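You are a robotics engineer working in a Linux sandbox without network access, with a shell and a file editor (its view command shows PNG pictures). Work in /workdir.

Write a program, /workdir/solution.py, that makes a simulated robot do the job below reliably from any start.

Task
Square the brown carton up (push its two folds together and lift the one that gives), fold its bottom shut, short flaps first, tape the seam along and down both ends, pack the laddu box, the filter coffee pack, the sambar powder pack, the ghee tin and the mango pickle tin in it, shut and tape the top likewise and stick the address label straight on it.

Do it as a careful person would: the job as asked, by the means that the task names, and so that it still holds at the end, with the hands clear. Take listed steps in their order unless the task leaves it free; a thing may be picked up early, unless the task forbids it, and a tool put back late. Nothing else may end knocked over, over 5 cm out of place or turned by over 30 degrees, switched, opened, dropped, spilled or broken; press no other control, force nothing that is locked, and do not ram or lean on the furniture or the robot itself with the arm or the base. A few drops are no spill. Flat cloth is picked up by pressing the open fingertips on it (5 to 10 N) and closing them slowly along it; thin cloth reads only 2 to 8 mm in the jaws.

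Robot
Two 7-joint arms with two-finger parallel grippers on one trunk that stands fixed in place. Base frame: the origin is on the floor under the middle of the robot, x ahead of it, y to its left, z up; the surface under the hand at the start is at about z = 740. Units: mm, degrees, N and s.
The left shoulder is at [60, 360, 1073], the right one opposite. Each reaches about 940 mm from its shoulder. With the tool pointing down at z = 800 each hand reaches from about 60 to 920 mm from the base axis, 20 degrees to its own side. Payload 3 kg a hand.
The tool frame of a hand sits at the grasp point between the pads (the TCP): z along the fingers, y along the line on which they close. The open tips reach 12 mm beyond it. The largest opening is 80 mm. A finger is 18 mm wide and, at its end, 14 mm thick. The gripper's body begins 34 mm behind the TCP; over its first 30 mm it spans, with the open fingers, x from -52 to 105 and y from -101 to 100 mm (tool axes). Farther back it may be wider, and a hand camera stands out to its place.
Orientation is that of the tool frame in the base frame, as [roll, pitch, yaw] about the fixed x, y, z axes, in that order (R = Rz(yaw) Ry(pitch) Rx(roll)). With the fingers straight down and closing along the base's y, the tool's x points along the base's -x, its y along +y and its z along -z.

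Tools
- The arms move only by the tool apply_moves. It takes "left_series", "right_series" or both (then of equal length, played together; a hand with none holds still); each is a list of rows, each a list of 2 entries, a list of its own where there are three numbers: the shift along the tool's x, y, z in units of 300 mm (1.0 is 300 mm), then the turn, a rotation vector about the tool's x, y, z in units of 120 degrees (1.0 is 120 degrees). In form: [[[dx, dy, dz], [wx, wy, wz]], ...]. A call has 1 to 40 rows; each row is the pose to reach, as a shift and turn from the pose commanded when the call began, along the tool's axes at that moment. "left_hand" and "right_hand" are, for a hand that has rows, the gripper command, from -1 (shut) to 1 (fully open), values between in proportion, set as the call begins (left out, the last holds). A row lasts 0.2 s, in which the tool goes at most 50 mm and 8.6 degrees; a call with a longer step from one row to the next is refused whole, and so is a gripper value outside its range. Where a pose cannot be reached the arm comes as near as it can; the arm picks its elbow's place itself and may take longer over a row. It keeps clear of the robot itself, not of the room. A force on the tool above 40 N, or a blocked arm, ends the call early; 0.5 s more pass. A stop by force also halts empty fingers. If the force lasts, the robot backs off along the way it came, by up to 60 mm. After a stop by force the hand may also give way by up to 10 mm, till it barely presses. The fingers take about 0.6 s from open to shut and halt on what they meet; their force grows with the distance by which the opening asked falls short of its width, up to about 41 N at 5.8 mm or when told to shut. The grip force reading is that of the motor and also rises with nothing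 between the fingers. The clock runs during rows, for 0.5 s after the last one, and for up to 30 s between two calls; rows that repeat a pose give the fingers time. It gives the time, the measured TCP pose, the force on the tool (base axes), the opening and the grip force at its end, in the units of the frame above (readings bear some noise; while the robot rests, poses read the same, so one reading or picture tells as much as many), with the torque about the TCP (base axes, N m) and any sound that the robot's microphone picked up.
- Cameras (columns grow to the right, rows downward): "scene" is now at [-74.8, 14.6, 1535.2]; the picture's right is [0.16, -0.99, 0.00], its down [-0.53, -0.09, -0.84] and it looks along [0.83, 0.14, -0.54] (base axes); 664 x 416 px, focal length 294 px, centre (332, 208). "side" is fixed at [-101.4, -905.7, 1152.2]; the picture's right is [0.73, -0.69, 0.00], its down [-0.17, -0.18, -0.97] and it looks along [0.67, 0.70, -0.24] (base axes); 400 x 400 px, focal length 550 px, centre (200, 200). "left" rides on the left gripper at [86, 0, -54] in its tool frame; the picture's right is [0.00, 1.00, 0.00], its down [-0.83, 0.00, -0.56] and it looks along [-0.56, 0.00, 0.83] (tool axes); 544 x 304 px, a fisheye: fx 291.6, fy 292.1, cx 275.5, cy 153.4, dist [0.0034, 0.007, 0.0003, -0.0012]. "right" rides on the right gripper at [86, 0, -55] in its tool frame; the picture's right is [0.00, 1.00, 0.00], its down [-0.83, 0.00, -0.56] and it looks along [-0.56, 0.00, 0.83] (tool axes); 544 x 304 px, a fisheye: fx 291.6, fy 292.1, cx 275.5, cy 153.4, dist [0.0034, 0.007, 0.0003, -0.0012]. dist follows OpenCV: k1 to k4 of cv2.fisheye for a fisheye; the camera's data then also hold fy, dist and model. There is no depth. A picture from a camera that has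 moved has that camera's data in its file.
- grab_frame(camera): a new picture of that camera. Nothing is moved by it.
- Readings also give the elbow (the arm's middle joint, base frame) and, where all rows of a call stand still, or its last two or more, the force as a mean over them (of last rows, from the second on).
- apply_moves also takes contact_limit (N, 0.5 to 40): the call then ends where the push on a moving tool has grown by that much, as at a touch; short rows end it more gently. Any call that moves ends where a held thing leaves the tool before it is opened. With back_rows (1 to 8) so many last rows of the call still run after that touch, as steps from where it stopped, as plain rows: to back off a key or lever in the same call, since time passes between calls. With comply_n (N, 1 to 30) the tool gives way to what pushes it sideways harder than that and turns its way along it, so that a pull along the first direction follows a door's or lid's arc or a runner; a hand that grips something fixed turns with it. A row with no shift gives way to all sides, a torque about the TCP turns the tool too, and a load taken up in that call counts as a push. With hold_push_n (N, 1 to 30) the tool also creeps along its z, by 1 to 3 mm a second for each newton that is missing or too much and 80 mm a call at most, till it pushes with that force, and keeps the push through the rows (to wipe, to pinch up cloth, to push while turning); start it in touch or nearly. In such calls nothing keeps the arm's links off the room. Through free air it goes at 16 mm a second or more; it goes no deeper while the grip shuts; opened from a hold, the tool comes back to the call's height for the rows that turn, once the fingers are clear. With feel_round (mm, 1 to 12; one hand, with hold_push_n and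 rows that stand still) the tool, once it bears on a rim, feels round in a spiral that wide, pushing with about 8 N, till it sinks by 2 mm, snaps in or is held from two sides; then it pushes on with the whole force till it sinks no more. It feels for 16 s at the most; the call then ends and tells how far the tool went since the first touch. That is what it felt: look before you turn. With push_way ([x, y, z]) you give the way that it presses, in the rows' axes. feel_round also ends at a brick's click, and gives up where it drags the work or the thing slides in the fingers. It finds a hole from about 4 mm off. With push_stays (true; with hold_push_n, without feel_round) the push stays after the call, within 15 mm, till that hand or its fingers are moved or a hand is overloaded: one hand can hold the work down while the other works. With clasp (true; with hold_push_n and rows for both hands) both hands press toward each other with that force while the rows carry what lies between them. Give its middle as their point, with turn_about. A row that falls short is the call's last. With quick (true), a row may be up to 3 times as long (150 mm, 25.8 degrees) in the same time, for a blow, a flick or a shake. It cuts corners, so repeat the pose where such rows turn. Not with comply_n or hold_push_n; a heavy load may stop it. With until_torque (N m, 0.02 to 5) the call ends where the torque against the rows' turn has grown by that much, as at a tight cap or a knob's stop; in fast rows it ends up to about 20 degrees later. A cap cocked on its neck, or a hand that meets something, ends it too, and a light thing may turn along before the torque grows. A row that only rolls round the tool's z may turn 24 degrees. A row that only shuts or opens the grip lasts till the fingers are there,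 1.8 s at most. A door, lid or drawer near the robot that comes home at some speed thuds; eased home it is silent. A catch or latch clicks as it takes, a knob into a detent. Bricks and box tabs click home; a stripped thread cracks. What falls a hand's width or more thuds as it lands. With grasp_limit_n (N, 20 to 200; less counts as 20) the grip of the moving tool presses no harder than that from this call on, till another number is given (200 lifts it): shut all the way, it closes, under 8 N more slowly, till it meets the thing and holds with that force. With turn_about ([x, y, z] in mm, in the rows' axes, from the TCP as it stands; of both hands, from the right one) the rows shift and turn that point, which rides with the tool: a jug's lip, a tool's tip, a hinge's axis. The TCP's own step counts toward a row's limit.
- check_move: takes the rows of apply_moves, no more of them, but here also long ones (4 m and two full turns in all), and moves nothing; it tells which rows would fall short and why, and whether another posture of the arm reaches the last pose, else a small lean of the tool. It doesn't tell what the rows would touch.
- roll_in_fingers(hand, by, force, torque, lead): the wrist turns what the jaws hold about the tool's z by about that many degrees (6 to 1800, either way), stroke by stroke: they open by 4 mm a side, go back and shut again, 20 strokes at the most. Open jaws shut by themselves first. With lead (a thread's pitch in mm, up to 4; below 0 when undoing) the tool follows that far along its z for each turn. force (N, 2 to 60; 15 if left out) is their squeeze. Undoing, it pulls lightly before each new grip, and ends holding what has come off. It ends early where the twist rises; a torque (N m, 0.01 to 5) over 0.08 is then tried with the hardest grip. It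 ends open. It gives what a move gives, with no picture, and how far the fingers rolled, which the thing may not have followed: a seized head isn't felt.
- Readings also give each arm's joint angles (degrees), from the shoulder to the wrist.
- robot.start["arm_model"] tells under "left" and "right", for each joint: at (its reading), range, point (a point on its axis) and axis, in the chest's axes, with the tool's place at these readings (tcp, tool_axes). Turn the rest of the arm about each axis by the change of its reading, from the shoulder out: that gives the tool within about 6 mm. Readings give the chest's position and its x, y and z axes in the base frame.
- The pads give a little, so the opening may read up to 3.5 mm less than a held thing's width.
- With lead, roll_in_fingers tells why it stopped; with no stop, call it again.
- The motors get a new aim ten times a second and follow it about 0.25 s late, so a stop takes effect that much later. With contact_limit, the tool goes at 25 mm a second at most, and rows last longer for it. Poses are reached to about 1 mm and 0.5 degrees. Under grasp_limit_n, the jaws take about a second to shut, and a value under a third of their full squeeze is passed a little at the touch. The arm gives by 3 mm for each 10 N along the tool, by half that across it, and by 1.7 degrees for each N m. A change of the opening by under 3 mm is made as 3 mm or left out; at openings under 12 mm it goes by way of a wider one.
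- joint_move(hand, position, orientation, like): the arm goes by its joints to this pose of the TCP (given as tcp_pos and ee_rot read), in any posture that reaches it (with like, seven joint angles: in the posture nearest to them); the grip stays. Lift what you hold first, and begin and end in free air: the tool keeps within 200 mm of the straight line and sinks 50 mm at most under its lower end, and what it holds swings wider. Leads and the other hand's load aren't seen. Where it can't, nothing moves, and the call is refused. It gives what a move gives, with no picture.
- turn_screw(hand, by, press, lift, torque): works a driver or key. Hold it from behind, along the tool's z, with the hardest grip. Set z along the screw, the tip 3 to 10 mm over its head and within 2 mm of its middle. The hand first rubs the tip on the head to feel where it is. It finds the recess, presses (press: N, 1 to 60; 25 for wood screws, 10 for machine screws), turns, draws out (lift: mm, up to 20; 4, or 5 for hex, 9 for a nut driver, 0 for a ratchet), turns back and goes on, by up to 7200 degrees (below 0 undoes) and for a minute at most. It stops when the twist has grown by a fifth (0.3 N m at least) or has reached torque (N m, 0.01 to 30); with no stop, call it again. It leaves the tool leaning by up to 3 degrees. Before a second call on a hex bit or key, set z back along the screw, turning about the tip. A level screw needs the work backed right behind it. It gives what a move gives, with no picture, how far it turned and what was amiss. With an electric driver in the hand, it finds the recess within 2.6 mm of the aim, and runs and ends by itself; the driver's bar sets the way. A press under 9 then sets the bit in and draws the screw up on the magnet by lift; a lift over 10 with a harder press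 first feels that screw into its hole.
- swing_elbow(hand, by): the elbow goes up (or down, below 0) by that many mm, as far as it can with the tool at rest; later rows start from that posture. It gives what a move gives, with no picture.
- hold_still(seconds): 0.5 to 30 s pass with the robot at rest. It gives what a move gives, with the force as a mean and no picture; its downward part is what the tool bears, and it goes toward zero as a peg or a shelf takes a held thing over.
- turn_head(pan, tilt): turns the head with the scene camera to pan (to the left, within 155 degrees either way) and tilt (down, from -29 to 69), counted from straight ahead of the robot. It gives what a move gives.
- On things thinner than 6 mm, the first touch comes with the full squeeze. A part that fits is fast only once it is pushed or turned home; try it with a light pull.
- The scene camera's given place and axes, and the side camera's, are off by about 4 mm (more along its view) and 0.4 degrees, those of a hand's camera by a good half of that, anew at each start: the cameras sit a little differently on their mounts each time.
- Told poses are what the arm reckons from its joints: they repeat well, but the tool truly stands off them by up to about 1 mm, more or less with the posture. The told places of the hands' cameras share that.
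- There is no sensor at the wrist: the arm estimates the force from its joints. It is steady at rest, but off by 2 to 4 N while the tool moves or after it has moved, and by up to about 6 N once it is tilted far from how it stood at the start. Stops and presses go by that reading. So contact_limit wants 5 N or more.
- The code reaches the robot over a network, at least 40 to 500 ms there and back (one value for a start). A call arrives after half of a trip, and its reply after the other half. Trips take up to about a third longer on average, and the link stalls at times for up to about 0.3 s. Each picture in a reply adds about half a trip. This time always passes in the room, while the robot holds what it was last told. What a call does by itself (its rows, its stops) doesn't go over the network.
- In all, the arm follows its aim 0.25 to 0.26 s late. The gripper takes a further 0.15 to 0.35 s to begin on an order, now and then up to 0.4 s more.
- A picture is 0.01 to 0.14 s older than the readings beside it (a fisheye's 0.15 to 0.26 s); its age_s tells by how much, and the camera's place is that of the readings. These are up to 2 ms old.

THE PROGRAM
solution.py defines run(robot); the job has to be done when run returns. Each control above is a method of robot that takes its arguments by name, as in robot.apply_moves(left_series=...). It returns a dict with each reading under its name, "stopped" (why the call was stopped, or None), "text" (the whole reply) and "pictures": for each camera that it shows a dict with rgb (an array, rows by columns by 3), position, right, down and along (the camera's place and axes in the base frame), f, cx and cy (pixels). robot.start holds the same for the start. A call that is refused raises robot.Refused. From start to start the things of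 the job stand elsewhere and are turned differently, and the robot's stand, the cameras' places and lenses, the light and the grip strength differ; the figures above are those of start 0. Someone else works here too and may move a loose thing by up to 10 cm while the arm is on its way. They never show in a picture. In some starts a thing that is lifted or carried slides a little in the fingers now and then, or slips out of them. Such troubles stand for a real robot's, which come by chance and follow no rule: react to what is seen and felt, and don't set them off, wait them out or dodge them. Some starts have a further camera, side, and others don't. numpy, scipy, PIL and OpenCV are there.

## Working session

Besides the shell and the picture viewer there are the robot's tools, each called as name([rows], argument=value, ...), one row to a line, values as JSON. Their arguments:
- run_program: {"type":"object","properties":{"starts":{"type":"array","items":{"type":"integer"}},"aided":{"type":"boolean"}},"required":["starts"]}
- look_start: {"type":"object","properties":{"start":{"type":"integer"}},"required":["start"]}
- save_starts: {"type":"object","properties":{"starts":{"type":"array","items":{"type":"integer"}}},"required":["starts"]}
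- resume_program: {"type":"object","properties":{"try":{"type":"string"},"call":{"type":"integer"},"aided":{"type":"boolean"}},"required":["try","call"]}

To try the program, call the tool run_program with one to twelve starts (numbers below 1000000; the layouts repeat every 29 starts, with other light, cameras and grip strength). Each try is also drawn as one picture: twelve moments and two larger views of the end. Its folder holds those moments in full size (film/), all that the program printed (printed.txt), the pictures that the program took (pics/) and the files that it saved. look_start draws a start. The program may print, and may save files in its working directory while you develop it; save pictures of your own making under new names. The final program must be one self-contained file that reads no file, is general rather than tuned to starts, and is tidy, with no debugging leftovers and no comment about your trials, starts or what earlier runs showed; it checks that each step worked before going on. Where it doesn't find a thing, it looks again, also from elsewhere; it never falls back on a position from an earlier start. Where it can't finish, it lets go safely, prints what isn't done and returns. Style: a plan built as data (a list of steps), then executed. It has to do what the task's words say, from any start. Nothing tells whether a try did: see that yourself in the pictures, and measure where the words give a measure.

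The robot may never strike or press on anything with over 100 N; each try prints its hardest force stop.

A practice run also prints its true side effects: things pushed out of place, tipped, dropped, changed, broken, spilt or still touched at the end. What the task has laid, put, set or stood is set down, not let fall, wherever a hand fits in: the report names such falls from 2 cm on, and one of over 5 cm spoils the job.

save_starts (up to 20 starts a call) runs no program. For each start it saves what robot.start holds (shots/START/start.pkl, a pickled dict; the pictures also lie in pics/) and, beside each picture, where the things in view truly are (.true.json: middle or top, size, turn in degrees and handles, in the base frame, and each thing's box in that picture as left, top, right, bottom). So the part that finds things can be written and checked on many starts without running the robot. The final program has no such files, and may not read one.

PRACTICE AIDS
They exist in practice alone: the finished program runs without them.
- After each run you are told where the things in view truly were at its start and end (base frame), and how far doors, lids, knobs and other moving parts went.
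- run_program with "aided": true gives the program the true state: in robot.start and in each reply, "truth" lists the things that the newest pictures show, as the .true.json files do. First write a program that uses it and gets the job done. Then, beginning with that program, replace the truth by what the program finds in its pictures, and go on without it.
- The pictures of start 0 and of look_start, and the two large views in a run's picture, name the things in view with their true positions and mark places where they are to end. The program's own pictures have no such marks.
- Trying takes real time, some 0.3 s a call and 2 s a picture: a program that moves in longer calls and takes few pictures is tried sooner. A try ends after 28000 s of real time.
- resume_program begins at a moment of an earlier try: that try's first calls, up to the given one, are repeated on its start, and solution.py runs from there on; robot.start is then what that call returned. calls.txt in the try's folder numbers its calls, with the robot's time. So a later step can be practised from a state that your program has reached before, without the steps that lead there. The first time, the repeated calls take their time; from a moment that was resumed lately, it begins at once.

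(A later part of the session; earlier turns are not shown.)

```bash
cd /workdir && cat src/i_goods.py src/j_label.py; cat src/b_vision.py
```

```text
# --------------------------------------------------------------------- goods

CAMERA_FAR = axes(-Z, X)
OVER_PARKING = Pose(vec(650, 230, 1080), rot(Y, -20) @ CAMERA_FAR)
BITE = 3
REACHES, LEANS = (795, 825, 852, 872, 888), (5, 15, 25, 35, 45)
LANES = ((FLAT_SPOT, 48, 225), (FLAT_SPOT, 140, 200), (WORK_SPOT, 70, 245))  # frame, half width, extent to the left


def aloft(hand, pose):
    """High above a pose, and drawn in a little where the arm is near its full stretch."""
    distance, heading = reach_of(hand, pose)
    return pose.level(990).moved(*-max(0, distance - 780) / 3 * vec(cos(heading), sin(heading)))


def grip_on(good, lean):
    """The hand's pose in the frame of a thing that it holds by its top."""
    return Pose(vec(0, 0, good.size[2] - BITE), rot(Y, -lean) @ CAMERA_FAR)


def facing(good, hand, frame):
    """The thing's frame, turned as far as its shape or the wrist's range asks."""
    heading = reach_of(hand, frame)[1]
    turn = 5 if good.round else max(-16, wrap(frame.yaw - heading - 55, 180) + 55)
    return spot(*frame.p[:2], heading + turn)


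def is_handy(good, frame):
    """Whether the thing stands clear of the work, where the left hand can take it to pack it."""
    outline = frame.at(good.shape.parts()[0][1])
    in_the_way = any(abs(x) < half_width and y < extent
                     for lane, half_width, extent in LANES for x, y, _ in lane.local(outline))
    return (not in_the_way and WORK_SPOT.local(frame.p)[1] > 270
            and reach_of("left", frame)[0] < np.interp(good.lean, LEANS, REACHES))


def way_to_take(good, frame):
    """The hand that reaches the thing, and how far it leans."""
    distances = {hand: reach_of(hand, frame)[0] for hand in HANDS}
    hand = "left" if distances["left"] < max(REACHES[-1], distances["right"]) else "right"
    return hand, max(good.lean, np.interp(distances[hand], REACHES, LEANS))


def turn_camera_far(body, hand):
    if body.aim[hand].R[0, 0] < 0:
        side = 1 if hand == "left" else -1
        body.move(**{hand: Pose(HOME[hand].p + vec(30, 40 * side, -100), rot(Z, -90 * side) @ DOWN)})


def sight_good(job, good):
    """Look at a thing from close above with the hand that can take it."""
    body = job.body
    hand, _ = way_to_take(good, job.places[good.name])
    if hand == "right":
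        body.move(left=Pose(ASIDE.p, body.aim["left"].R))
    turn_camera_far(body, hand)

    def hover(frame):
        return (facing(good, hand, frame) @ grip_on(good, way_to_take(good, frame)[1])).moved(z=120)

    body.move(**{hand: aloft(hand, hover(job.places[good.name]))}, jaws=80)
    return sight(job, good.name, good.shape, lambda frame: {hand: hover(frame)}).frame


def pick(job, good):
    """Grip the thing that has just been sighted and lift it; tells the hand and its pose on the thing."""
    body, frame = job.body, job.places[good.name]
    hand, lean = way_to_take(good, frame)
    pose = facing(good, hand, frame) @ grip_on(good, lean)
    body.move(**{hand: [pose.moved(z=60), pose.moved(z=25)]}, jaws=good.size[1] + 22)
    if body.move(**{hand: pose}, mm=10, contact_limit=8):
        raise Trouble(f"the hand has landed on the {good.name}")
    body.grip(hand, 0, hold=6, grasp_limit_n=20)
    if not -5 < body.width(hand) - good.size[1] < 2:
        raise Trouble(f"the {good.name} is not square in the jaws")
    job.holding[hand] = Held(good.name, body.width(hand), pose)
    body.move(**{hand: [pose.moved(z=60), aloft(hand, pose)]}, mm=25)
    return hand, grip_on(good, lean)


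def set_down(job, hand, pose):
    """Lower the held thing to a pose, or until it touches, let go and rise."""
    body = job.body
    body.move(**{hand: [aloft(hand, pose), pose.moved(z=130), pose.moved(z=50)]}, mm=25)
    body.move(**{hand: pose}, mm=6, contact_limit=6)
    body.grip(hand, job.holding.pop(hand).width + 11)
    body.move(**{hand: [pose.moved(z=130), aloft(hand, pose)]}, mm=20)


def free_place(job, good):
    """The nearest bare patch of table on which the thing would be handy."""
    body, frame = job.body, job.places[good.name]
    hand, lean = way_to_take(good, frame)
    turn_camera_far(body, "left")
    body.move(left=[body.aim["left"].level(1000), OVER_PARKING], jaws=80)
    view = Overhead(body.picture("left"), vec(680, 230, TABLE), 280, 4.0)
    _, saturation, value = cv2.split(cv2.medianBlur(view.hsv, 3))
    bare = (view.seen & (saturation < 0.2) & (value > 0.45) & (value < 1.5)).astype(np.uint8)
    footprint = np.ones((round((good.size[1] + 64) / view.step), round((good.size[0] + 28) / view.step)))
    roomy = cv2.erode(bare, footprint, borderValue=0) > 0
    points = view.points[roomy & (WORK_SPOT.local(view.points)[..., 1] > 295)]
    for point in sorted(points, key=lambda point: np.linalg.norm(point - frame.p)):
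        place = spot(*point[:2], -12)
        if 540 < reach_of("left", place)[0] < 775 and reach_of(hand, place)[0] < np.interp(lean, LEANS, REACHES):
            return facing(good, hand, place)
    raise Trouble(f"there is no free place for the {good.name}")


def park(job, good):
    """Move a thing that is in the way, or too far off to be packed, to a handy place."""
    place = free_place(job, good)
    sight_good(job, good)
    hand, grip = pick(job, good)
    set_down(job, hand, place @ grip)
    job.places[good.name] = place
    if hand == "right":
        job.body.go_home("right")
    sight_good(job, good)


def clear_work_area(job):
    awkward = [good for good in GOODS if not is_handy(good, job.places[good.name])]
    for good in sorted(awkward, key=lambda good: way_to_take(good, job.places[good.name])[0] == "left"):
        park(job, good)
    if awkward:
        job.body.move(left=job.body.aim["left"].level(1000))
        job.body.go_home()


def lies_packed(job, good, floor):
    """Whether the left camera sees the thing's top at its place in the carton."""
    length, width, height = good.size
    top = block(np.linspace(-0.3, 0.3, 9) * length, np.linspace(-0.3, 0.3, 9) * width, (height,)) + good.place
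    colours, seen = job.body.picture("left").sample(floor.at(top)[None])
    share = good.colour._replace(saturation=0.3, white=0).share(cv2.cvtColor(colours, cv2.COLOR_RGB2HSV))
    return seen.any() and share[seen].mean() > 0.35


def fell_into_place(job, good):
    body = job.body
    floor = sight_carton(job, UPRIGHT_SPREAD).frame.moved(z=9)
    body.move(right=HOME["right"].moved(y=-80))
    turn_camera_far(body, "left")
    body.move(left=aloft("left", floor @ Pose(vec(*good.place), np.eye(3)) @ grip_on(good, good.lean)), jaws=80)
    return lies_packed(job, good, floor)


def pack(job, good):
    body = job.body
    if job.dropped.pop(good.name, None) and fell_into_place(job, good):
        return
    if not is_handy(good, sight_good(job, good)):
        park(job, good)
    hand, grip = pick(job, good)
    floor = sight_carton(job, UPRIGHT_SPREAD, ["right"]).frame.moved(z=9)
    body.move(right=HOME["right"].moved(y=-80))
    low_edge = vec(0, np.sign(good.slant) * good.size[1] / 2, 0)
    turn = rot(X, -good.slant)
    slanted = Pose(vec(*good.place) + good.lift * Z + low_edge - turn @ low_edge, turn)
    set_down(job, hand, floor @ slanted @ grip)
    body.grip(hand, 80)
    if not lies_packed(job, good, floor):
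        raise Trouble(f"the {good.name} is not at its place in the carton")

# --------------------------------------------------------------------- label

LABEL_HAND = axes(rot(Y, 55) @ X, Y)
LABEL_ASIDE = -32


def under_label(along, height, opening):
    """In the label's frame: the lower fingertip along mm past its near edge and height above it."""
    tip = vec(along - 57, 0, FEEDER_HEIGHT + height)
    return Pose(tip - LABEL_HAND @ vec(0, -opening / 2, 12), LABEL_HAND)


def clear_lane(job):
    """Push the carton to the left until the hand has room behind the label."""
    frame = sight_carton(job, UPRIGHT_SHUT).frame
    label = job.places["address label"]
    corners = label.local(frame.at(block((-79, 79), (-114,), (0,))))
    distance = (75 - corners[:, 1].min()) / cos(frame.yaw - label.yaw)
    if distance > 0:
        shove(job, distance)


def peel_label(job):
    """Slip a finger under the label's free end, pinch it and lift the label off its feeder."""
    body = job.body
    body.move(left=ASIDE)
    label = sight(job, "address label", LABEL,
                  lambda frame: {"right": viewing(frame.at(vec(0, 0, FEEDER_HEIGHT)), 230, 0, 42)}).frame
    body.move(right=label @ under_label(-15, 110, 40), jaws=40)
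    body.move(right=label @ under_label(-15, -20, 40), mm=15)
    body.move(right=[label @ under_label(12, -20, 40), label @ under_label(14, 2, 40)], mm=4)
    body.move(right=label @ under_label(14, 6, 16), jaws=16, mm=3)
    held = under_label(14, 12, 0)
    body.move(right=label @ held, jaws=0, mm=2, hold=3)
    body.move(right=[label @ held.moved(*shift) for shift in ((0, 0, 25), (-20, 0, 60), (-40, 0, 120))], mm=5)
    body.move(right=label @ held.moved(-40, 0, 200), mm=20)
    if fit([body.picture("right")], LABEL, label).match > LABEL.least_match:
        raise Trouble("the label has stayed on its feeder")


def stick_label(job):
    """Lay the label lengthwise on the near half of the top, its hanging end first."""
    body = job.body
    clear_lane(job)
    top = sight_carton(job, UPRIGHT_SHUT).frame.moved(z=UPRIGHT_RIM + 2)
    peel_label(job)

    def laying(y, height):
        return top @ Pose(vec(LABEL_ASIDE, y, height), rot(Z, 90) @ LABEL_HAND)

    body.move(right=laying(5, 140), mm=20)
    body.move(right=[laying(*step) for step in ((5, 97), (-8, 86), (-23, 72), (-39, 50), (-47, 33))], mm=4)
    body.grip("right", 10)
    body.move(right=laying(-70, 36), mm=3)
    body.move(right=[laying(-130, 70), laying(-130, 150)], mm=15)
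    body.go_home()


def press_label(job):
    """See that the label lies straight on the top, and dab it down all over."""
    body = job.body
    found = sight_carton(job, UPRIGHT_SHUT)
    shape = label_shape(UPRIGHT_RIM + 2)
    label = fit(found.pictures, shape, found.frame @ spot(LABEL_ASIDE, 0, 90, 0))
    note('label', found.frame.local(label.frame.p), wrap(label.frame.yaw - found.frame.yaw, 180), label.match)
    if label.match < shape.least_match:
        raise Trouble("the label is not on the carton")
    turn = rot(Z, wrap(label.frame.yaw - 90, 180))
    dabs = [Pose(label.frame.at(vec(x, 0, shape.height + 12)), turn @ rot(Z, 90) @ DOWN) for x in (0, 24, 46, -24, -46)]
    body.move(left=ASIDE, right=dabs[0].moved(z=60), jaws={"right": 34})
    body.move(right=[dab.moved(z=z) for dab in dabs for z in (12, 2, -4, -4, 12)], mm=5)
    body.move(right=dabs[-1].moved(z=200))
    body.go_home()
    if abs(wrap(label.frame.yaw - found.frame.yaw, 90)) > 6:
        raise Trouble("the label is not straight")

# -------------------------------------------------------------------- vision


def ramp(value, low, high):
    return np.clip((value - low) / (high - low), 0, 1)


class Colour(NamedTuple):
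    """A range of hues with a least saturation; with white, very bright grey counts too."""
    hues: tuple
    saturation: float
    white: float = 0.0

    def share(self, hsv):
        hue, saturation, value = cv2.split(hsv)
        low, high = self.hues
        inside = (high - low) / 2 - np.abs(wrap(hue - (low + high) / 2))
        tinted = ramp(inside, -4, 4) * ramp(saturation / self.saturation, 0.5, 1.5) * ramp(value, 0.12, 0.25)
        return np.maximum(tinted, self.white * ramp(value, 1.4, 2.0) * ramp(saturation, 0.4, 0.25))


CARD = Colour((25, 38), 0.2)
RED = Colour((-9, 9), 0.15)
ROLL = Colour((-9, 36), 0.2)
PAPER = Colour((0, -20), 1.0, white=1.0)


class Picture:
    """A camera's picture, scaled so that the table is grey with a brightness of 1."""

    def __init__(self, data, hidden=(), grey=None):
        self.eye = np.array(data["position"], float)
        self.axes = np.array([data["right"], data["down"], data["along"]], float)
        self.focal = vec(data["f"], data.get("fy", data["f"]))
        self.middle = vec(data["cx"], data["cy"])
        self.dist = data["dist"] if data.get("model") == "fisheye" else None
        rgb = np.asarray(data["rgb"], np.float32)
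        self.clear = np.ones(rgb.shape[:2], np.uint8)
        for solid in hidden:
            if ((solid - self.eye) @ self.axes[2]).min() > 0:
                cv2.fillConvexPoly(self.clear, cv2.convexHull(self.project(solid).astype(np.int32)), 0)
        self.grey = self.table_colour(rgb) if grey is None else grey
        self.rgb = rgb / self.grey

    def project(self, points):
        local = (points - self.eye) @ self.axes.T
        radius = np.hypot(local[..., 0], local[..., 1]) + 1e-9
        angle = np.arctan2(radius, local[..., 2])
        if self.dist is None:
            stretch = np.tan(np.minimum(angle, 1.5))
        else:
            stretch = angle * np.polyval([*self.dist[::-1], 1], angle ** 2)
        return self.middle + self.focal * local[..., :2] * (stretch / radius)[..., None]

    def sample(self, points, image=None):
        """The colours at a grid of points, and which of the points are in view."""
        pixels = self.project(points).astype(np.float32)
        colours = cv2.remap(self.rgb if image is None else image, pixels, None, cv2.INTER_LINEAR)
        return colours, cv2.remap(self.clear.astype(np.float32), pixels, None, cv2.INTER_LINEAR) > 0.99

    def table_colour(self, rgb):
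        colours, seen = self.sample(block(range(580, 1000, 6), range(-600, 300, 6), [TABLE])[None], rgb)
        logs = np.log(colours[seen] + 1)
        tints = logs - logs.mean(1, keepdims=True)
        alike = np.ones(len(logs), bool)
        for width in (0.2, 0.1, 0.06):
            alike = np.linalg.norm(tints - np.median(tints[alike], 0), axis=1) < width
        return np.exp(np.median(tints[alike], 0) + np.median(logs[alike])).astype(np.float32)


class Overhead:
    """A picture cast on a level plane: a square map about a centre, step mm to the pixel."""

    def __init__(self, picture, centre, reach, step):
        self.eye, self.step = picture.eye, step
        self.corner = centre - vec(reach, reach, 0)
        ticks = np.arange(0, 2 * reach, step)
        self.points = self.corner + np.dstack([*np.meshgrid(ticks, ticks), np.zeros((len(ticks),) * 2)])
        rgb, self.seen = picture.sample(self.points)
        self.hsv = cv2.cvtColor(rgb, cv2.COLOR_RGB2HSV)

    def outline(self, solids):
        """The mask of the pixels that these convex solids cover."""
        mask = np.zeros(self.seen.shape, np.uint8)
        for solid in solids:
            rays = solid - self.eye
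            cast = self.eye + rays * ((self.corner[2] - self.eye[2]) / np.minimum(rays[:, 2:], -20))
            pixels = np.round((cast - self.corner)[:, :2] / self.step * 16).astype(np.int32)
            cv2.fillConvexPoly(mask, cv2.convexHull(pixels), 1, shift=4)
        return mask


class Shape(NamedTuple):
    """How a thing looks: parts(*joints) lists its convex solids, each with its colour."""
    parts: object
    reach: float
    height: float
    least_match: float
    joints: tuple = ()
    symmetry: float = 180


class Sighting(NamedTuple):
    frame: Pose
    joints: tuple
    match: float
    seen: float
    pictures: list


def climb(score, start, steps):
    """Maximise score, starting anew with ever smaller steps."""
    best = np.array(start, float)
    for size in (1, -0.4, 0.15):
        simplex = np.vstack([np.zeros(len(best)), np.eye(len(best)) * size])
        options = {"initial_simplex": simplex, "xatol": abs(size) / 12, "fatol": np.inf}
        best = best + steps * minimize(lambda shift: -score(best + steps * shift), simplex[0],
                                       method="Nelder-Mead", options=options).x
    return best


def fit(pictures, shape, guess, margin=40, step=1.0):
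    """Slide, turn and bend the shape from a guess until its outline best covers its colours."""
    centre = guess.at(vec(0, 0, shape.height))
    maps = [Overhead(picture, centre, shape.reach + margin, step) for picture in pictures]
    colours = {colour for colour, _ in shape.parts(*shape.joints)}
    print_size = np.ones((2 * round(2 / step) + 1,) * 2)
    evidence = [(view, colour, (2 * cv2.morphologyEx(colour.share(view.hsv), cv2.MORPH_CLOSE, print_size) - 1) * view.seen)
                for view in maps for colour in colours]

    def masks(values):
        frame, parts = spot(*values[:3], guess.p[2]), shape.parts(*values[3:])
        for view, colour, votes in evidence:
            yield view, votes, view.outline([frame.at(solid) for own, solid in parts if own == colour])

    def score(values):
        return sum(float(votes[mask > 0].sum()) for _, votes, mask in masks(values))

    stride = 8 * step
    values = climb(score, [*guess.p[:2], guess.yaw, *shape.joints],
                   vec(stride, stride, min(8, 60 * stride / shape.reach), *[12] * len(shape.joints)))
    inner, outer, seen = [], [], []
    blur, band = (np.ones((2 * round(width / step) + 1,) * 2, np.uint8) for width in (4, 11))
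    for view, votes, mask in masks(values):
        inner.append(votes[(mask > 0) & view.seen])
        outer.append(votes[(cv2.dilate(mask, band) > cv2.dilate(mask, blur)) & view.seen])
        seen.append(len(inner[-1]) / max(1, mask.sum()))
    inner, outer = np.concatenate(inner), np.concatenate(outer)
    match = (inner.mean() - outer.mean()) / 2 if len(inner) and len(outer) else 0.0
    return Sighting(spot(*values[:3], guess.p[2]), tuple(values[3:]), match, max(seen), pictures)


def patches(picture, shape):
    """Frames on the table under the patches of the shape's first colour, the largest first."""
    colour = shape.parts(*shape.joints)[0][0]
    view = Overhead(picture, vec(780, -150, TABLE + shape.height), 680, 2.0)
    on_table = view.seen & (np.abs(view.points[..., 0] - 770) < 260)
    share = (colour if colour == PAPER else colour._replace(white=0)).share(view.hsv)
    mask = cv2.morphologyEx(((share > 0.5) & on_table).astype(np.uint8), cv2.MORPH_CLOSE, np.ones((3, 3)))
    mask = cv2.morphologyEx(mask, cv2.MORPH_OPEN, np.ones((4, 4)))
    contours = cv2.findContours(mask, cv2.RETR_EXTERNAL, cv2.CHAIN_APPROX_SIMPLE)[0]
    found = []
    for contour in sorted(contours, key=cv2.contourArea, reverse=True):
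        middle, _, yaw = cv2.minAreaRect(contour)
        if 0.04 < cv2.contourArea(contour) * (view.step / shape.reach) ** 2 < 5:
            found += [spot(*(view.corner[:2] + vec(*middle) * view.step), wrap(yaw + turn, 180)) for turn in (0, 90)]
    return found[:8]


def recognise(pictures, shape, guess=None):
    """The sighting of the shape near the guess, or else anywhere on the table; None if there is none."""
    fine = float(np.clip(shape.reach / 200, 0.5, 1))

    def best_of(seeds):
        rough = [fit(pictures, shape, seed, 110, 3 * fine) for seed in seeds]
        if rough:
            best = max(rough, key=lambda found: found.match * min(1, found.seen / 0.8))
            found = fit(pictures, shape._replace(joints=best.joints), best.frame, 30, fine)
            if found.match > shape.least_match and found.seen > 0.5:
                return found._replace(frame=spot(*found.frame.p[:2], wrap(found.frame.yaw, shape.symmetry),
                                                 found.frame.p[2]))
        return None

    return (best_of([guess] if guess is not None else [])
            or best_of([seed for picture in pictures for seed in patches(picture, shape)]))
```

```bash
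cd /workdir && cat dev/shim.py dev/runner.py res.sh lg.sh tools/sum.py | head -220; python3 tools/sum.py 74
```

```text
# ---- development shim
import pickle,json,time,os,traceback,sys
np.set_printoptions(precision=1,suppress=True,linewidth=200)
LOG=open('log.txt','w'); TR={}; CNT=[0]
def log(*a): print(*a,file=LOG,flush=True)
def ii(a): return '['+','.join(str(int(round(x))) for x in a)+']'
def angs():
    c=TR.get('brown carton')
    s=f"C{ii(c['centre'])}{c['yaw']+90:.0f}"+(f"t{c['tilt']}" if c['tilt'] not in(0,90) else '')+' ' if c else ''
    return s+' '.join(''.join(w[0] for w in n.split()[2:])+f"={t['now']:.0f}" for n,t in sorted(FRESH.items()) if 'now' in t and abs(t['now'])>2 and abs(t['now']-90)>1.5 and 'back wall' not in n and 'right wall' not in n)
FRESH={}; LAST={}
def moves():
    s=''
    for n,t in FRESH.items():
        if 'carton' in n: continue
        p=np.array(t['centre']); o=LAST.get(n)
        if o is None or np.linalg.norm(p-o[0])>3 or t['tilt']!=o[1]:
            if o is not None: s+=f" {n.split()[0][:3]}{ii(p)}{t['yaw']:.0f}"+(f"t{t['tilt']}" if t['tilt'] else '')
            LAST[n]=(p,t['tilt'])
    return s
class Proxy:
    def __init__(s,r): s._r=r; s.start=r.start; s.Refused=r.Refused
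    def __getattr__(s,name):
        def call(**kw):
            try: r=getattr(s._r,name)(**kw)
            except s.Refused as e: log('REFUSED',name,e); raise
            CNT[0]+=1
            if 'truth' in r and name=='grab_frame' : FRESH.clear(); FRESH.update({t['name']:t for t in r['truth']}); TR.update(FRESH)
            elif 'truth' in r: FRESH.clear(); FRESH.update({t['name']:t for t in r['truth']}); TR.update(FRESH)
            if name=='joint_move': h=kw['hand']; log(f"#{CNT[0]} J{h[0]}",ii(r[h+'_joint angles']),r['stopped'] or '')
            if name=='grab_frame' and 'truth' in r: json.dump(r['truth'],open(f'truth_{CNT[0]:03d}.json','w'))
            if name=='grab_frame':
                p=r['pictures'][kw['camera']]; nm=f"p{CNT[0]:03d}_{kw['camera']}"; cv2.imwrite(nm+'.png',p['rgb'][:,:,::-1])
                d={k:np.asarray(v).tolist() for k,v in p.items() if k!='rgb'}; b=JOB[0].body; d['grey']=np.asarray(b.grey.get(kw['camera'],[])).tolist(); d['w']=b.reply.get(kw['camera']+'_grip_width',80); json.dump(d,open(nm+'.json','w'))
            return r
        return call
_play=Body.play
def play(s,rows,options):
    t=time.time(); n=CNT[0]
    try: return _play(s,rows,options)
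    finally:
        if CNT[0]>n:
            r=s.reply; line=f"#{CNT[0]}"
            for h in HANDS:
                F=s.force(h)
                if h not in rows[0]:
                    if np.linalg.norm(F)>8: line+=f" ({h[0]}F{ii(F)})"
                    continue
                P=s.pose(h); e,ea=P.gap(rows[-1][h])
                line+=f" {h[0].upper()}{ii(P.p)}"+(f" e{ii(P.p-rows[-1][h].p)}/{ea:.0f}" if e>3 or ea>1.5 else '')+(f" F{ii(F)}" if np.linalg.norm(F)>4 else '')+(f" w{s.width(h):.1f}"+(f" g{r[h+'_gripper_force']:.0f}" if options.get(h+'_hand')==-1 else '') if h+'_hand' in options else '')+(f" q{ii(r[h+'_joint angles'])}" if ea>4 or e>12 else '')
            extra=[l for l in r['text'].split('\n') if not l.startswith(('clock','left_','right_','chest','head ','head:','pictures','truth','left joints','right joints','stops so','stopped in'))]
            log(line,'|',angs()+moves(),(r['stopped'] or '')[:90],*[e[:160].replace('rip, ','r') for e in extra])
Body.play=play
_fit=fit
def fit(pictures,shape,guess,*a,**k):
    s=_fit(pictures,shape,guess,*a,**k); FITS.append(s); return s
FITS=[]; JOB=[None]
def note(*a): log('  ',*a)
def print(*a,**k):
    import builtins
    builtins.print(*a,**k)
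    if 'file' not in k: builtins.print('!!',*a,file=LOG,flush=True)
def snap(cams=('scene','side')):
    for c in cams:
        try: JOB[0].body.robot.grab_frame(camera=c)
        except Exception as e: pass
def dump(o):
    if isinstance(o,Pose): return ('Pose',o.p,o.R)
    if isinstance(o,Held): return ('Held',)+tuple(dump(x) for x in o)
    if isinstance(o,dict): return {k:dump(v) for k,v in o.items()}
    return o
def undump(o):
    if isinstance(o,tuple) and o and isinstance(o[0],str) and o[0] in('Pose','Held'): return globals()[o[0]](*[undump(x) for x in o[1:]])
    if isinstance(o,dict): return {k:undump(v) for k,v in o.items()}
    return o
def mark(job,name):
    log(f'=== {name} @{CNT[0]} t={job.body.reply["clock"]:.0f} real={time.time()-T0:.0f}')
    st=dict(n=CNT[0],TR=TR,job=dump({k:v for k,v in vars(job).items() if k!='body'}),body=dump({k:v for k,v in vars(job.body).items() if k not in('robot','reply')}))
    pickle.dump(st,open(f'state_{CNT[0]:03d}.pkl','wb')); open('marks.txt','a').write(f'{CNT[0]} {name}\n')
T0=time.time()
def begin(robot):
    job=Job(Proxy(robot)); JOB[0]=job; cfg=json.load(open('/workdir/dev/cfg.json')); first=None
    if robot.start['clock']>0:
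        st=pickle.load(open(cfg['state'],'rb')); CNT[0]=st['n']; TR.update(st['TR']); vars(job).update(undump(st['job'])); vars(job.body).update(undump(st['body'])); first=cfg['first']
    return job,cfg,first
_recognise=recognise
def carton_truth(shape):
    c=FRESH.get('brown carton')
    if c is None: return None
    F=spot(*c['centre'][:2],wrap(c['yaw']+90,180))
    if shape is FLAT: return F@spot(0,-75,0,0)
    if shape is TUBE: return F
    return F@spot(77 if shape in(UPTURNED_OPEN,UPTURNED_SHUT) else -77,0,0,0)
def recognise(pictures,shape,guess=None):
    FITS.clear(); f=_recognise(pictures,shape,guess)
    name=[k for k,v in globals().items() if v is shape] or [g.name for g in GOODS if g.colour==shape.parts()[0][0]] or ['address label']; name=name[0]
    if guess is None: return f
    if f is None: note('see',name,'NONE',[(ii(x.frame.p[:2]),round(float(x.match),2),round(x.seen,2)) for x in FITS[-2:]]); return f
    t=FRESH.get({'LABEL':'address label'}.get(name,name)); F=spot(*t['centre'][:2],t['yaw']+90*('label' in t['name'])) if t else (carton_truth(shape) if name.isupper() and name not in('TAPE_GUN','LABEL') else None)
    d=np.linalg.norm(f.frame.p-guess.p)
    note('see',name,ii(f.frame.p[:2]),f'{f.frame.yaw:.1f}',ii(f.joints) if f.joints else '',f'm{f.match:.2f} s{f.seen:.2f}',f"err{F.local(f.frame.p)[:2]} {wrap(f.frame.yaw-F.yaw,180):.1f}" if F else '',f'MOVED {d:.0f}' if d>25 else '')
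    return f
def run(robot):
    job,cfg,first=begin(robot); names=[s.name for s in PLAN]
    global let_go
    _let_go=let_go
    def let_go(job): snap(); _let_go(job)
    for step in PLAN[names.index(first) if first else 0:]:
        mark(job,step.name)
        if step.name==cfg.get('stop'): snap(); return
        try:
            if not carry_out(job,step._replace(tries=min(step.tries,cfg.get('tries',9)))): log('FAIL',step.name); snap(); return
        except Exception as e:
            log('FAIL',traceback.format_exc(limit=-4)); snap(); return
        if step.name==names[0]: note({k[:5]:ii([*v.p[:2],v.yaw]) for k,v in job.places.items()})
    mark(job,'end'); snap()
#!/bin/bash
# res.sh run 'step words' ['stop words'] : prepare a resume; res.sh - - 'stop words' only sets the stop
cd /workdir; python3 - "$@" <<'P'
import sys,glob,json,re
exec(open('/workdir/tools/off.py').read()); exec(open('/workdir/src/z_plan.py').read()); cfg={}
if sys.argv[1]!='-':
    R=run_dir(sys.argv[1]); n,name=[l.strip().split(' ',1) for l in open(R+'/marks.txt') if sys.argv[2] in l][0]
    name=[s.name for s in PLAN if os.environ['FIRST'] in s.name][0] if 'FIRST' in os.environ else name
    cfg=dict(state=f'{R}/state_{int(n):03d}.pkl',first=name); print(R.split('/')[-1],n,name)
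if len(sys.argv)>3: cfg['stop']=[s.name for s in PLAN if sys.argv[3] in s.name][0]
json.dump(cfg,open('/workdir/dev/cfg.json','w'))
P
#!/bin/bash
cd /workdir; R=$(ls -d runs/* | tail -1); cat ${RUN:-$R}/log.txt
import sys,glob,re
for n in sys.argv[1:]:
  for R in sorted(glob.glob(f'/workdir/runs/{int(n):03d}_*')):
    L=open(R+'/log.txt').read().splitlines(); m=[l for l in L if l.startswith('===')]; T='\n'.join(L)
    print(R.split('/')[-1],m[-1],'grip',re.findall(r'w2[12]\.\d g(\d+)',T)[:1],'tube',re.findall(r'see TUBE \S+ \S+ (\S+)',T)[:1],'tape',[min(map(int,x.split())) for x in re.findall(r'tape \[(.*)\]',T)]); k=0
    for i,l in enumerate(L):
        c=lambda: ([x.split()[0] for x in L[:i] if x.startswith('#')] or ['#'])[-1]
        if l.startswith(('!!','FAIL')) or 'MOVED' in l or 'NONE' in l:
            k+=1
            if k<7: print('    ',c(),l[:150])
        elif l.startswith('   label'): print('  ',l[:60])
        elif re.search('heard:.*(thud|crack|clat|knock)',l): print('    ',l.split()[0],l[l.index('heard'):][:80])
074_start31 === end @342 t=897 real=945 grip ['30'] tube ['[-15]'] tape [31, 77, 99, 27, 83, 88]
      label [-30.8  -8.8   0. ] 89.92599616948445 0.9857626
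074_start35 === tape the bottom @73 t=181 real=173 grip ['38'] tube ['[-14]'] tape []
     #93 !! Trouble in 'tape the bottom': the arm stopped: stopped in row 29 (right hand): the force on the tool passed its limit at 42 N (the readings are fro
     #100 !! Trouble in letting go: the right hand fell short of its pose
     #107 !! Trouble in letting go: the right hand fell short of its pose
     #114 !! Trouble in letting go: the right hand fell short of its pose
     #115 !! Trouble in 'tape the bottom': the left hand fell short of its pose
     #122 !! Trouble in letting go: the right hand fell short of its pose
074_start36 === tape the bottom @73 t=161 real=163 grip ['31'] tube ['[-15]'] tape []
     #93 !! Trouble in 'tape the bottom': the arm stopped: stopped in row 29 (right hand): the force on the tool passed its limit at 43 N (the readings are fro
     #100 !! Trouble in letting go: the right hand fell short of its pose
     #107 !! Trouble in letting go: the right hand fell short of its pose
     #114 !! Trouble in letting go: the right hand fell short of its pose
     #115 !! Trouble in 'tape the bottom': the left hand fell short of its pose
     #122 !! Trouble in letting go: the right hand fell short of its pose
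074_start37 === end @361 t=842 real=907 grip ['23'] tube ['[-14]'] tape [32, 84, 102, 22, 75, 93]
     #201 !! Trouble in 'pack the ghee tin': the arm stopped: stopped in row 4 (left hand): the held thing left the tool; the commanded pose is now the measured
      label [-30.9  -8.3   0. ] 89.66146194626174 0.97325146
074_start39 === clear the work area @5 t=4 real=9 grip [] tube [] tape []
     #7 !! Trouble in 'clear the work area': there is no free place for the mango pickle tin
     #16 !! Trouble in 'clear the work area': there is no free place for the mango pickle tin
     #25 !! Trouble in 'clear the work area': there is no free place for the mango pickle tin
     #34 !! Trouble in 'clear the work area': there is no free place for the mango pickle tin
     #41 FAIL clear the work area
074_start40 === clear the work area @5 t=4 real=13 grip [] tube [] tape []
     #7 !! Trouble in 'clear the work area': there is no free place for the mango pickle tin
     #16 !! Trouble in 'clear the work area': there is no free place for the mango pickle tin
     #25 !! Trouble in 'clear the work area': there is no free place for the mango pickle tin
     #34 !! Trouble in 'clear the work area': there is no free place for the mango pickle tin
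     #41 FAIL clear the work area
074_start43 === tape the bottom @73 t=170 real=163 grip ['38'] tube ['[-15]'] tape []
     #95 !! Trouble in 'tape the bottom': the arm stopped: stopped in row 10 (left hand): the force on the tool passed its limit at 43 N (the readings are from
     #102 !! Trouble in letting go: the right hand fell short of its pose
     #109 !! Trouble in letting go: the right hand fell short of its pose
     #116 !! Trouble in letting go: the right hand fell short of its pose
     #117 !! Trouble in 'tape the bottom': the left hand fell short of its pose
     #124 !! Trouble in letting go: the right hand fell short of its pose
074_start9 === tape the bottom @73 t=180 real=175 grip ['31'] tube ['[-15]'] tape []
     #93 !! Trouble in 'tape the bottom': the arm stopped: stopped in row 29 (right hand): the force on the tool passed its limit at 46 N (the readings are fro
     #100 !! Trouble in letting go: the right hand fell short of its pose
     #107 !! Trouble in letting go: the right hand fell short of its pose
     #114 !! Trouble in letting go: the right hand fell short of its pose
     #115 !! Trouble in 'tape the bottom': the left hand fell short of its pose
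     #122 !! Trouble in letting go: the right hand fell short of its pose
```

```bash
cd /workdir && sed -n '/#8[0-9] /,/#97 /p' runs/074_start35/log.txt | cut -c1-260 | head -60
```

```text
#80 (lF[2,2,19]) R[701,-566,770] | C[583,-186,866]-4  
#81 (lF[2,2,19]) R[701,-565,769] w22.0 g38 | C[583,-186,866]-4  
#82 (lF[2,2,19]) R[700,-566,969] | C[583,-186,866]-4  red[731,-542,969]11 
#83 (lF[2,4,18]) R[680,-420,1080] | C[583,-186,866]-4  red[714,-414,1063]-8t50 
#84 (lF[2,2,18]) R[646,-373,1131] F[-3,-2,-3] | C[583,-186,866]-4  red[645,-393,1098]-95t90 
#85 (lF[2,1,18]) R[648,-344,1051] F[-3,-4,-2] | C[583,-186,866]-4  red[647,-364,1017]-97t90 
#86 (lF[2,2,18]) R[650,-322,1051] e[1,-3,0]/2 F[-4,-9,-2] | C[583,-186,866]-4  red[649,-345,1018]-95t90  heard: rip
#87 (lF[2,2,18]) R[650,-322,1070] e[1,-3,-1]/2 F[-4,-9,-2] | C[583,-186,866]-4  red[649,-344,1037]-96t90  heard: rip
#88 (lF[1,2,18]) R[655,-268,1102] e[2,-5,2]/3 F[-3,-13,5] | C[583,-186,866]-4  red[653,-299,1075]-96t88  heard: rip
#89 L[661,-133,956] | C[594,-6,866]-1  red[651,-284,1062]-112t89  heard: snap
#90 L[600,480,1150] | C[594,-6,866]-1  
#91 R[668,-36,1073] F[-3,-4,-2] | C[594,-6,866]-1  red[664,-75,1055]-95t89 
#92 R[671,21,1071] F[-4,-3,-2] | C[595,42,866]-1  fil[631,180,758]0 red[667,-20,1055]-95t89 
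#93 R[681,105,1011] e[5,-3,22]/4 F[-4,-2,0] q[75,46,-36,87,-75,53,-128] | C[593,70,866]-1  fil[631,209,758]0 red[678,62,1015]-96t87 stopped in row 29 (right hand): the force on the tool passed its limit at 42 N (the readin heard: rip
!! Trouble in 'tape the bottom': the arm stopped: stopped in row 29 (right hand): the force on the tool passed its limit at 42 N (the readings are from after the stop); the commanded pose is now the measured one
#96 R[681,104,1011] F[-4,-2,1] w22.0 g38 | C[593,70,866]-1  
#97 L[600,480,1150] | C[593,70,866]-1  
```

```bash
cd /workdir && for r in 074_start31 074_start37 074_start36 074_start9 074_start43 070_start9 066_start0 073_start12; do echo $r; awk '/=== tape the bottom/{f=1} /=== turn the carton/{f=0} f' runs/$r/log.txt | grep -A9 -m1 'heard: .*rip' | cut -c1-170; done
```

```text
074_start31
#86 (lF[0,0,20]) R[654,-316,1050] e[1,-2,0]/2 F[2,-7,-3] | C[582,-177,866]-3  red[652,-338,1022]-96t90  heard: rip
#87 (lF[0,0,20]) R[653,-316,1070] e[0,-2,-1]/2 F[1,-6,-4] | C[582,-177,866]-3  red[651,-337,1042]-97t89  heard: rip
#88 (lF[0,0,20]) R[657,-258,1106] e[0,0,5]/1 F[1,-2,12] | C[582,-177,866]-3  red[656,-278,1076]-92t90  heard: rrrip
#89 L[665,-128,955] (rF[2,-2,11]) | C[582,-177,866]-3  
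#90 L[600,480,1150] (rF[3,-1,10]) | C[584,-177,866]-3  
#91 R[671,-31,1074] F[2,-2,5] | C[585,-177,866]-3  red[669,-65,1065]-94t90  heard: rrrrrrip
#92 R[674,25,1071] | C[585,-177,866]-3  red[672,-9,1063]-94t90  heard: rrip
#93 R[680,114,990] | C[585,-177,866]-3  red[678,79,997]-94t90 
#94 L[665,-117,951] w0.0 g24 R[680,114,990] w22.1 g30 | C[585,-177,866]-3  
#95 L[666,-117,931] e[1,0,9]/0 F[-2,1,15] R[679,114,990] | C[585,-177,866]-3  
074_start37
#86 (lF[0,1,19]) R[657,-312,1050] e[0,-3,0]/2 F[1,-6,-2] | C[585,-171,866]-3 lw=88 red[655,-334,1022]-99t89  heard: rip
#87 (lF[0,2,19]) R[657,-312,1071] F[2,-4,-2] | C[585,-171,866]-3 lw=88 red[655,-333,1042]-99t89  heard: rip
#88 (lF[1,1,18]) R[662,-254,1106] e[1,0,5]/0 F[1,-4,13] | C[584,-171,866]-3 lw=88 red[661,-274,1076]-93t90  heard: rrrip
#89 L[671,-124,956] (rF[2,-3,13]) | C[585,-171,866]-3 lw=88 
#90 L[600,480,1150] (rF[1,-2,12]) | C[586,-171,866]-3 lw=88 
#91 R[680,-27,1073] F[3,-2,6] | C[588,-171,866]-3 lw=88 red[678,-61,1064]-95t90  heard: rrrrrrip
#92 R[685,30,1071] F[1,-1,6] | C[588,-171,866]-3 lw=88 red[682,-5,1063]-95t90  heard: rrip
#93 R[692,117,989] | C[588,-171,866]-3 lw=88 red[689,82,997]-96t90 
#94 L[674,-112,950] w0.0 g17 R[692,118,989] w22.1 g23 | C[588,-171,866]-3 lw=88 
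#95 L[674,-112,931] e[1,0,8]/0 F[1,3,11] R[692,118,990] | C[589,-171,866]-3 lw=88 
074_start36
#86 (lF[1,4,18]) R[642,-322,1050] e[0,-3,0]/2 F[-1,-10,-4] | C[582,-187,866]-4  red[640,-345,1016]-97t90  heard: rip
#87 (lF[0,4,18]) R[642,-322,1070] e[0,-3,0]/2 F[-1,-9,-6] | C[582,-187,866]-4  red[640,-345,1036]-98t89  heard: rip
#88 (lF[0,4,18]) R[648,-267,1103] e[2,-4,2]/3 F[1,-11,4] | C[581,-187,866]-4  red[646,-298,1075]-96t88  heard: rip
#89 L[656,-134,955] | C[606,-18,866]0  fil[643,122,758]1 red[643,-285,1060]-106t89  heard: snap
#90 L[600,480,1150] | C[606,-18,866]0  
#91 R[664,-37,1072] F[-2,-4,-4] | C[605,-12,866]0  fil[643,126,758]0 red[659,-79,1053]-95t90 
#92 R[668,19,1071] F[-1,-5,-3] | C[601,43,866]-6  fil[650,177,758]-5 red[663,-23,1053]-96t89 
#93 R[679,104,1011] e[4,-3,22]/4 F[-1,-6,6] q[72,45,-32,87,-78,56,-128] | C[602,72,866]-6  fil[653,205,758]-5 ghe[750,198,760]-87 red[675,59,1015]-96t87 stopped in row 29
!! Trouble in 'tape the bottom': the arm stopped: stopped in row 29 (right hand): the force on the tool passed its limit at 43 N (the readings are from after the stop); t
#96 R[680,103,1011] w22.1 g31 | C[602,71,866]-6  
074_start9
#86 (lF[1,4,20]) R[650,-322,1051] e[1,-2,0]/2 F[2,-8,-4] | C[582,-184,866]-3  red[649,-345,1019]-97t90  heard: rip
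#87 (lF[1,4,20]) R[650,-322,1070] e[0,-2,-1]/2 F[3,-6,-6] | C[582,-184,866]-3  red[648,-345,1039]-97t90  heard: rip
#88 (lF[1,4,19]) R[655,-268,1102] e[1,-4,2]/3 F[4,-11,2] | C[582,-184,866]-3  red[653,-299,1075]-95t89  heard: rrip
#89 L[662,-135,956] | C[603,-29,866]1  fil[612,112,758]1 ghe[716,113,760]-109 red[651,-285,1063]-106t89  heard: snap
#90 L[600,480,1150] | C[603,-29,866]1  
#91 R[669,-36,1073] F[4,-3,-5] | C[601,-9,866]-1  fil[614,129,758]-2 ghe[717,128,760]-106 red[665,-76,1056]-95t89 
#92 R[674,19,1070] F[4,-5,-4] | C[604,40,866]-3  lad[658,228,757]-2 fil[620,176,758]-2 ghe[721,173,760]-102 red[670,-21,1055]-95t89  heard: rip
#93 R[683,105,1013] e[4,-2,24]/3 F[4,-2,2] q[74,47,-36,86,-75,54,-130] | C[602,45,866]-3  lad[658,232,757]-2 fil[620,181,758]-2 ghe[721,178,760]-102 red[679,62,1018]-96t8
!! Trouble in 'tape the bottom': the arm stopped: stopped in row 29 (right hand): the force on the tool passed its limit at 46 N (the readings are from after the stop); t
#96 R[683,105,1013] F[3,-3,4] w22.1 g31 | C[603,45,866]-3  
074_start43
#86 (lF[1,1,18]) R[648,-307,1051] e[1,-3,0]/2 F[4,-6,-4] | C[585,-168,866]-3 lw=88 red[647,-329,1017]-96t90  heard: rip
#87 (lF[1,2,18]) R[648,-306,1070] e[0,-3,-1]/2 F[2,-7,-5] | C[585,-168,866]-3 lw=88 red[647,-329,1036]-97t90  heard: rip
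#88 (lF[0,2,18]) R[654,-253,1102] e[1,-5,1]/3 F[6,-10,-2] | C[584,-168,866]-4 lw=88 red[652,-285,1073]-97t89  heard: rip
#89 L[666,-119,955] | C[594,-13,866]-1  fil[636,136,758]-21 ghe[760,120,760]-95 red[652,-269,1061]-104t89  heard: snap
#90 L[600,480,1150] | C[594,-13,866]-1  
#91 R[677,-21,1072] F[6,-2,-6] | C[591,12,866]-4 lw=88 fil[637,148,758]-9 ghe[764,130,760]-100 red[673,-61,1054]-96t90 
#92 R[682,35,1071] F[4,0,-3] | C[592,62,866]-2 lw=88 fil[636,196,758]-5 ghe[778,162,760]-133 red[677,-6,1054]-96t90 
#93 R[694,120,1012] e[4,-3,23]/3 F[5,-11,36] q[50,46,0,78,-94,71,-130] | C[599,87,868]2 lw=88 fil[635,223,758]0 red[690,76,1016]-96t88  heard: rip
#94 L[592,464,1166] e[-75,572,216]/45 w0.0 g24 q[-24,-4,13,109,1,74,-22] R[694,121,1012] e[4,-1,23]/3 w21.8 g38 q[50,46,-1,78,-93,71,-129] | C[596,87,866]2 lw=88 stopped 
#95 L[639,154,1088] e[79,-246,-142]/20 q[-5,11,27,104,-5,65,-12] | C[605,76,866]4  ghe[781,161,760]-131 red[699,64,1012]-94t89 stopped in row 10 (left hand): the force on
070_start9
#193 (lF[1,3,18]) R[628,-321,1051] e[0,-3,0]/2 F[1,-8,-4] | C[587,-169,866]-13 lw=88 red[623,-342,1018]-106t90  heard: rip
#194 (lF[1,3,18]) R[628,-321,1070] F[2,-7,-6] | C[587,-169,866]-13 lw=88 red[622,-342,1037]-106t90  heard: rip
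#195 (lF[1,2,18]) R[642,-264,1110] F[2,-3,2] | C[587,-169,866]-13 lw=88 red[637,-284,1076]-105t90  heard: rrip
#196 L[675,-139,956] | C[588,-169,866]-13 lw=88 
#197 L[600,480,1150] | C[589,-169,866]-13 lw=88 
#198 R[700,-44,1078] F[3,-4,3] | C[590,-169,866]-13 lw=88 red[691,-81,1065]-105t90  heard: rrrrrrip
#199 R[714,11,1075] F[3,-4,1] | C[590,-169,866]-13 lw=88 red[705,-26,1063]-105t90  heard: rrip
#200 R[737,96,989] F[3,-2,-4] | C[590,-170,866]-13 lw=88 red[727,58,995]-105t90 
#201 L[678,-134,950] w0.0 g0 R[737,96,989] F[3,-2,-4] w22.1 g31 | C[590,-170,866]-13 lw=88 
#202 L[678,-134,931] e[1,-1,8]/1 F[-1,0,16] R[737,96,989] F[4,-2,-4] | C[591,-170,866]-13 lw=88 
066_start0
#93 (lF[0,3,21]) R[624,-315,1050] e[0,-2,-1]/2 F[-6,-3,-6] | C[585,-161,866]-13 lw=87 red[618,-335,1017]-106t90  heard: rip
#94 (lF[1,3,21]) R[624,-315,1070] e[0,-2,-1]/2 F[-8,-4,-4] | C[585,-161,866]-13 lw=87 red[618,-335,1036]-106t90  heard: rip
#95 (lF[0,2,21]) R[639,-257,1110] F[-6,0,5] | C[585,-161,866]-13 lw=87 red[633,-276,1076]-105t90  heard: rrip
#96 L[674,-130,955] | C[585,-161,866]-13 lw=87 
#97 L[600,481,1150] | C[586,-161,866]-13 lw=87 
#98 R[700,-36,1079] F[-5,0,6] | C[588,-162,866]-13 lw=87 red[689,-72,1066]-106t90  heard: rrrrrrip
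#99 R[714,18,1077] e[0,0,3]/1 F[-5,1,7] | C[588,-162,866]-13 lw=87 red[704,-18,1065]-105t90  heard: rrip
#100 R[738,102,989] F[-6,2,-3] | C[588,-162,866]-13 lw=87 red[727,65,995]-105t90 
#101 L[675,-126,950] w0.0 R[738,102,989] F[-5,1,-4] w22.0 | C[588,-162,866]-13 lw=87 
#102 L[676,-126,932] e[1,0,9]/0 F[-2,5,17] R[738,102,989] F[-5,1,-4] | C[589,-162,866]-13 lw=87 
073_start12
#84 (lF[-1,2,18]) R[658,-311,1050] e[0,-3,0]/2 F[-3,-6,-2] | C[583,-167,866]-3 lw=88 red[656,-331,1023]-99t89  heard: rip
#85 (lF[-1,2,18]) R[658,-311,1071] e[1,-3,0]/2 F[-2,-5,-7] | C[584,-167,866]-3 lw=88 red[656,-331,1043]-99t89  heard: rip
#86 (lF[0,1,18]) R[662,-254,1104] e[1,-1,4]/0 F[-2,-4,6] | C[583,-167,866]-3 lw=88 red[661,-272,1076]-96t90  heard: rrrip
#87 L[672,-123,955] (rF[-2,-4,7]) | C[584,-167,866]-3 lw=88 
#88 L[600,480,1150] | C[585,-168,866]-3 lw=88 
#89 R[679,-26,1075] F[-1,-2,4] | C[587,-168,866]-3 lw=88 red[676,-58,1066]-95t90  heard: rrrrrrip
#90 R[684,30,1073] F[-1,-4,0] | C[587,-168,866]-3 lw=88 red[680,-2,1064]-95t90  heard: rrip
#91 R[690,119,989] F[-2,-3,-3] | C[586,-168,866]-3 lw=88 red[687,86,996]-95t90 
#92 L[673,-112,951] w0.0 g26 R[690,119,990] F[0,-1,-4] w22.0 g34 | C[586,-168,866]-3 lw=88 
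#93 L[673,-111,931] e[0,0,8]/0 F[-1,3,13] R[690,119,990] F[0,-1,-4] | C[587,-168,866]-3 lw=88 
```

```bash
cd /workdir && ls runs/070_start9 | grep -v '^p[0-9]\|^truth\|^state' ; grep -n "roll(body, rim" runs/070_start9/solution.py 2>/dev/null; git log --oneline 2>/dev/null | head; ls dev tools; ls runs | tail -30
```

```text
calls.txt
film
film.png
log.txt
marks.txt
pics
printed.txt
solution.py
894:def roll(body, rim, *steps, **options):
902:        roll(body, rim, (side * depth, start, pitch), mm=3)
903:        roll(body, rim, (side * depth, end, pitch), mm=3)
906:        roll(body, rim, (side * 135, end, pitch), (side * 135, start, pitch), mm=10)
947:    roll(body, rim, (-170, 36, 85), deg=6)
948:    roll(body, rim, (-170, -TAIL, 85), (-140, -TAIL, 85), mm=15)
950:    roll(body, rim, (wall, 0, 85), (-118, 8, 85), (-112, 12, 85), (-100, 12, 85), (-60, 12, 85), mm=5)
953:    roll(body, rim, (-20, 9, 70), (20, 9, 55), (60, 9, 45), (105, 9, 45), mm=6, deg=3)
954:    roll(body, rim, (112, 12, 45), (134, 12, 35), (134, -8, 16), mm=5, deg=3)
961:    roll(body, rim, (wall, -TAIL, 16), (135, -TAIL, 16), mm=4)
964:    roll(body, rim, *[(y, -TAIL, pitch) for y, pitch in ((140, 40), (150, 55), (165, 70), (180, 85), (230, 85))], mm=10)
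965:    roll(body, rim, (230, 170, 85), (-200, 170, 85))
dev:
base.py
cfg.json
e1.py
e10.py
e11.py
e12.py
e13.py
e14.py
e15.py
e16.py
e17.py
e18.py
e19.py
e2.py
e3.py
e4.py
e5.py
e6.py
e7.py
e8.py
e9.py
exp.py
f2.py
f3.py
fl.py
runner.py
shim.py
sq.py
x1.py
x2.py
x3.py
x4.py
x5.py
x6.py
x7.py
x8.py

tools:
caps.py
ed.py
gunrel.py
guns.json
hand.py
k.py
lay.py
matches.py
mont.py
off.py
ortho.py
sum.py
062_start19
063_start19
064_start19
065_start19
066_start0
066_start13
066_start3
066_start4
067_start3
068_start3
069_start4
070_start1
070_start12
070_start13
070_start4
070_start5
070_start9
071_start19
072_start12
072_start9
073_start12
073_start9
074_start31
074_start35
074_start36
074_start37
074_start39
074_start40
074_start43
074_start9
```

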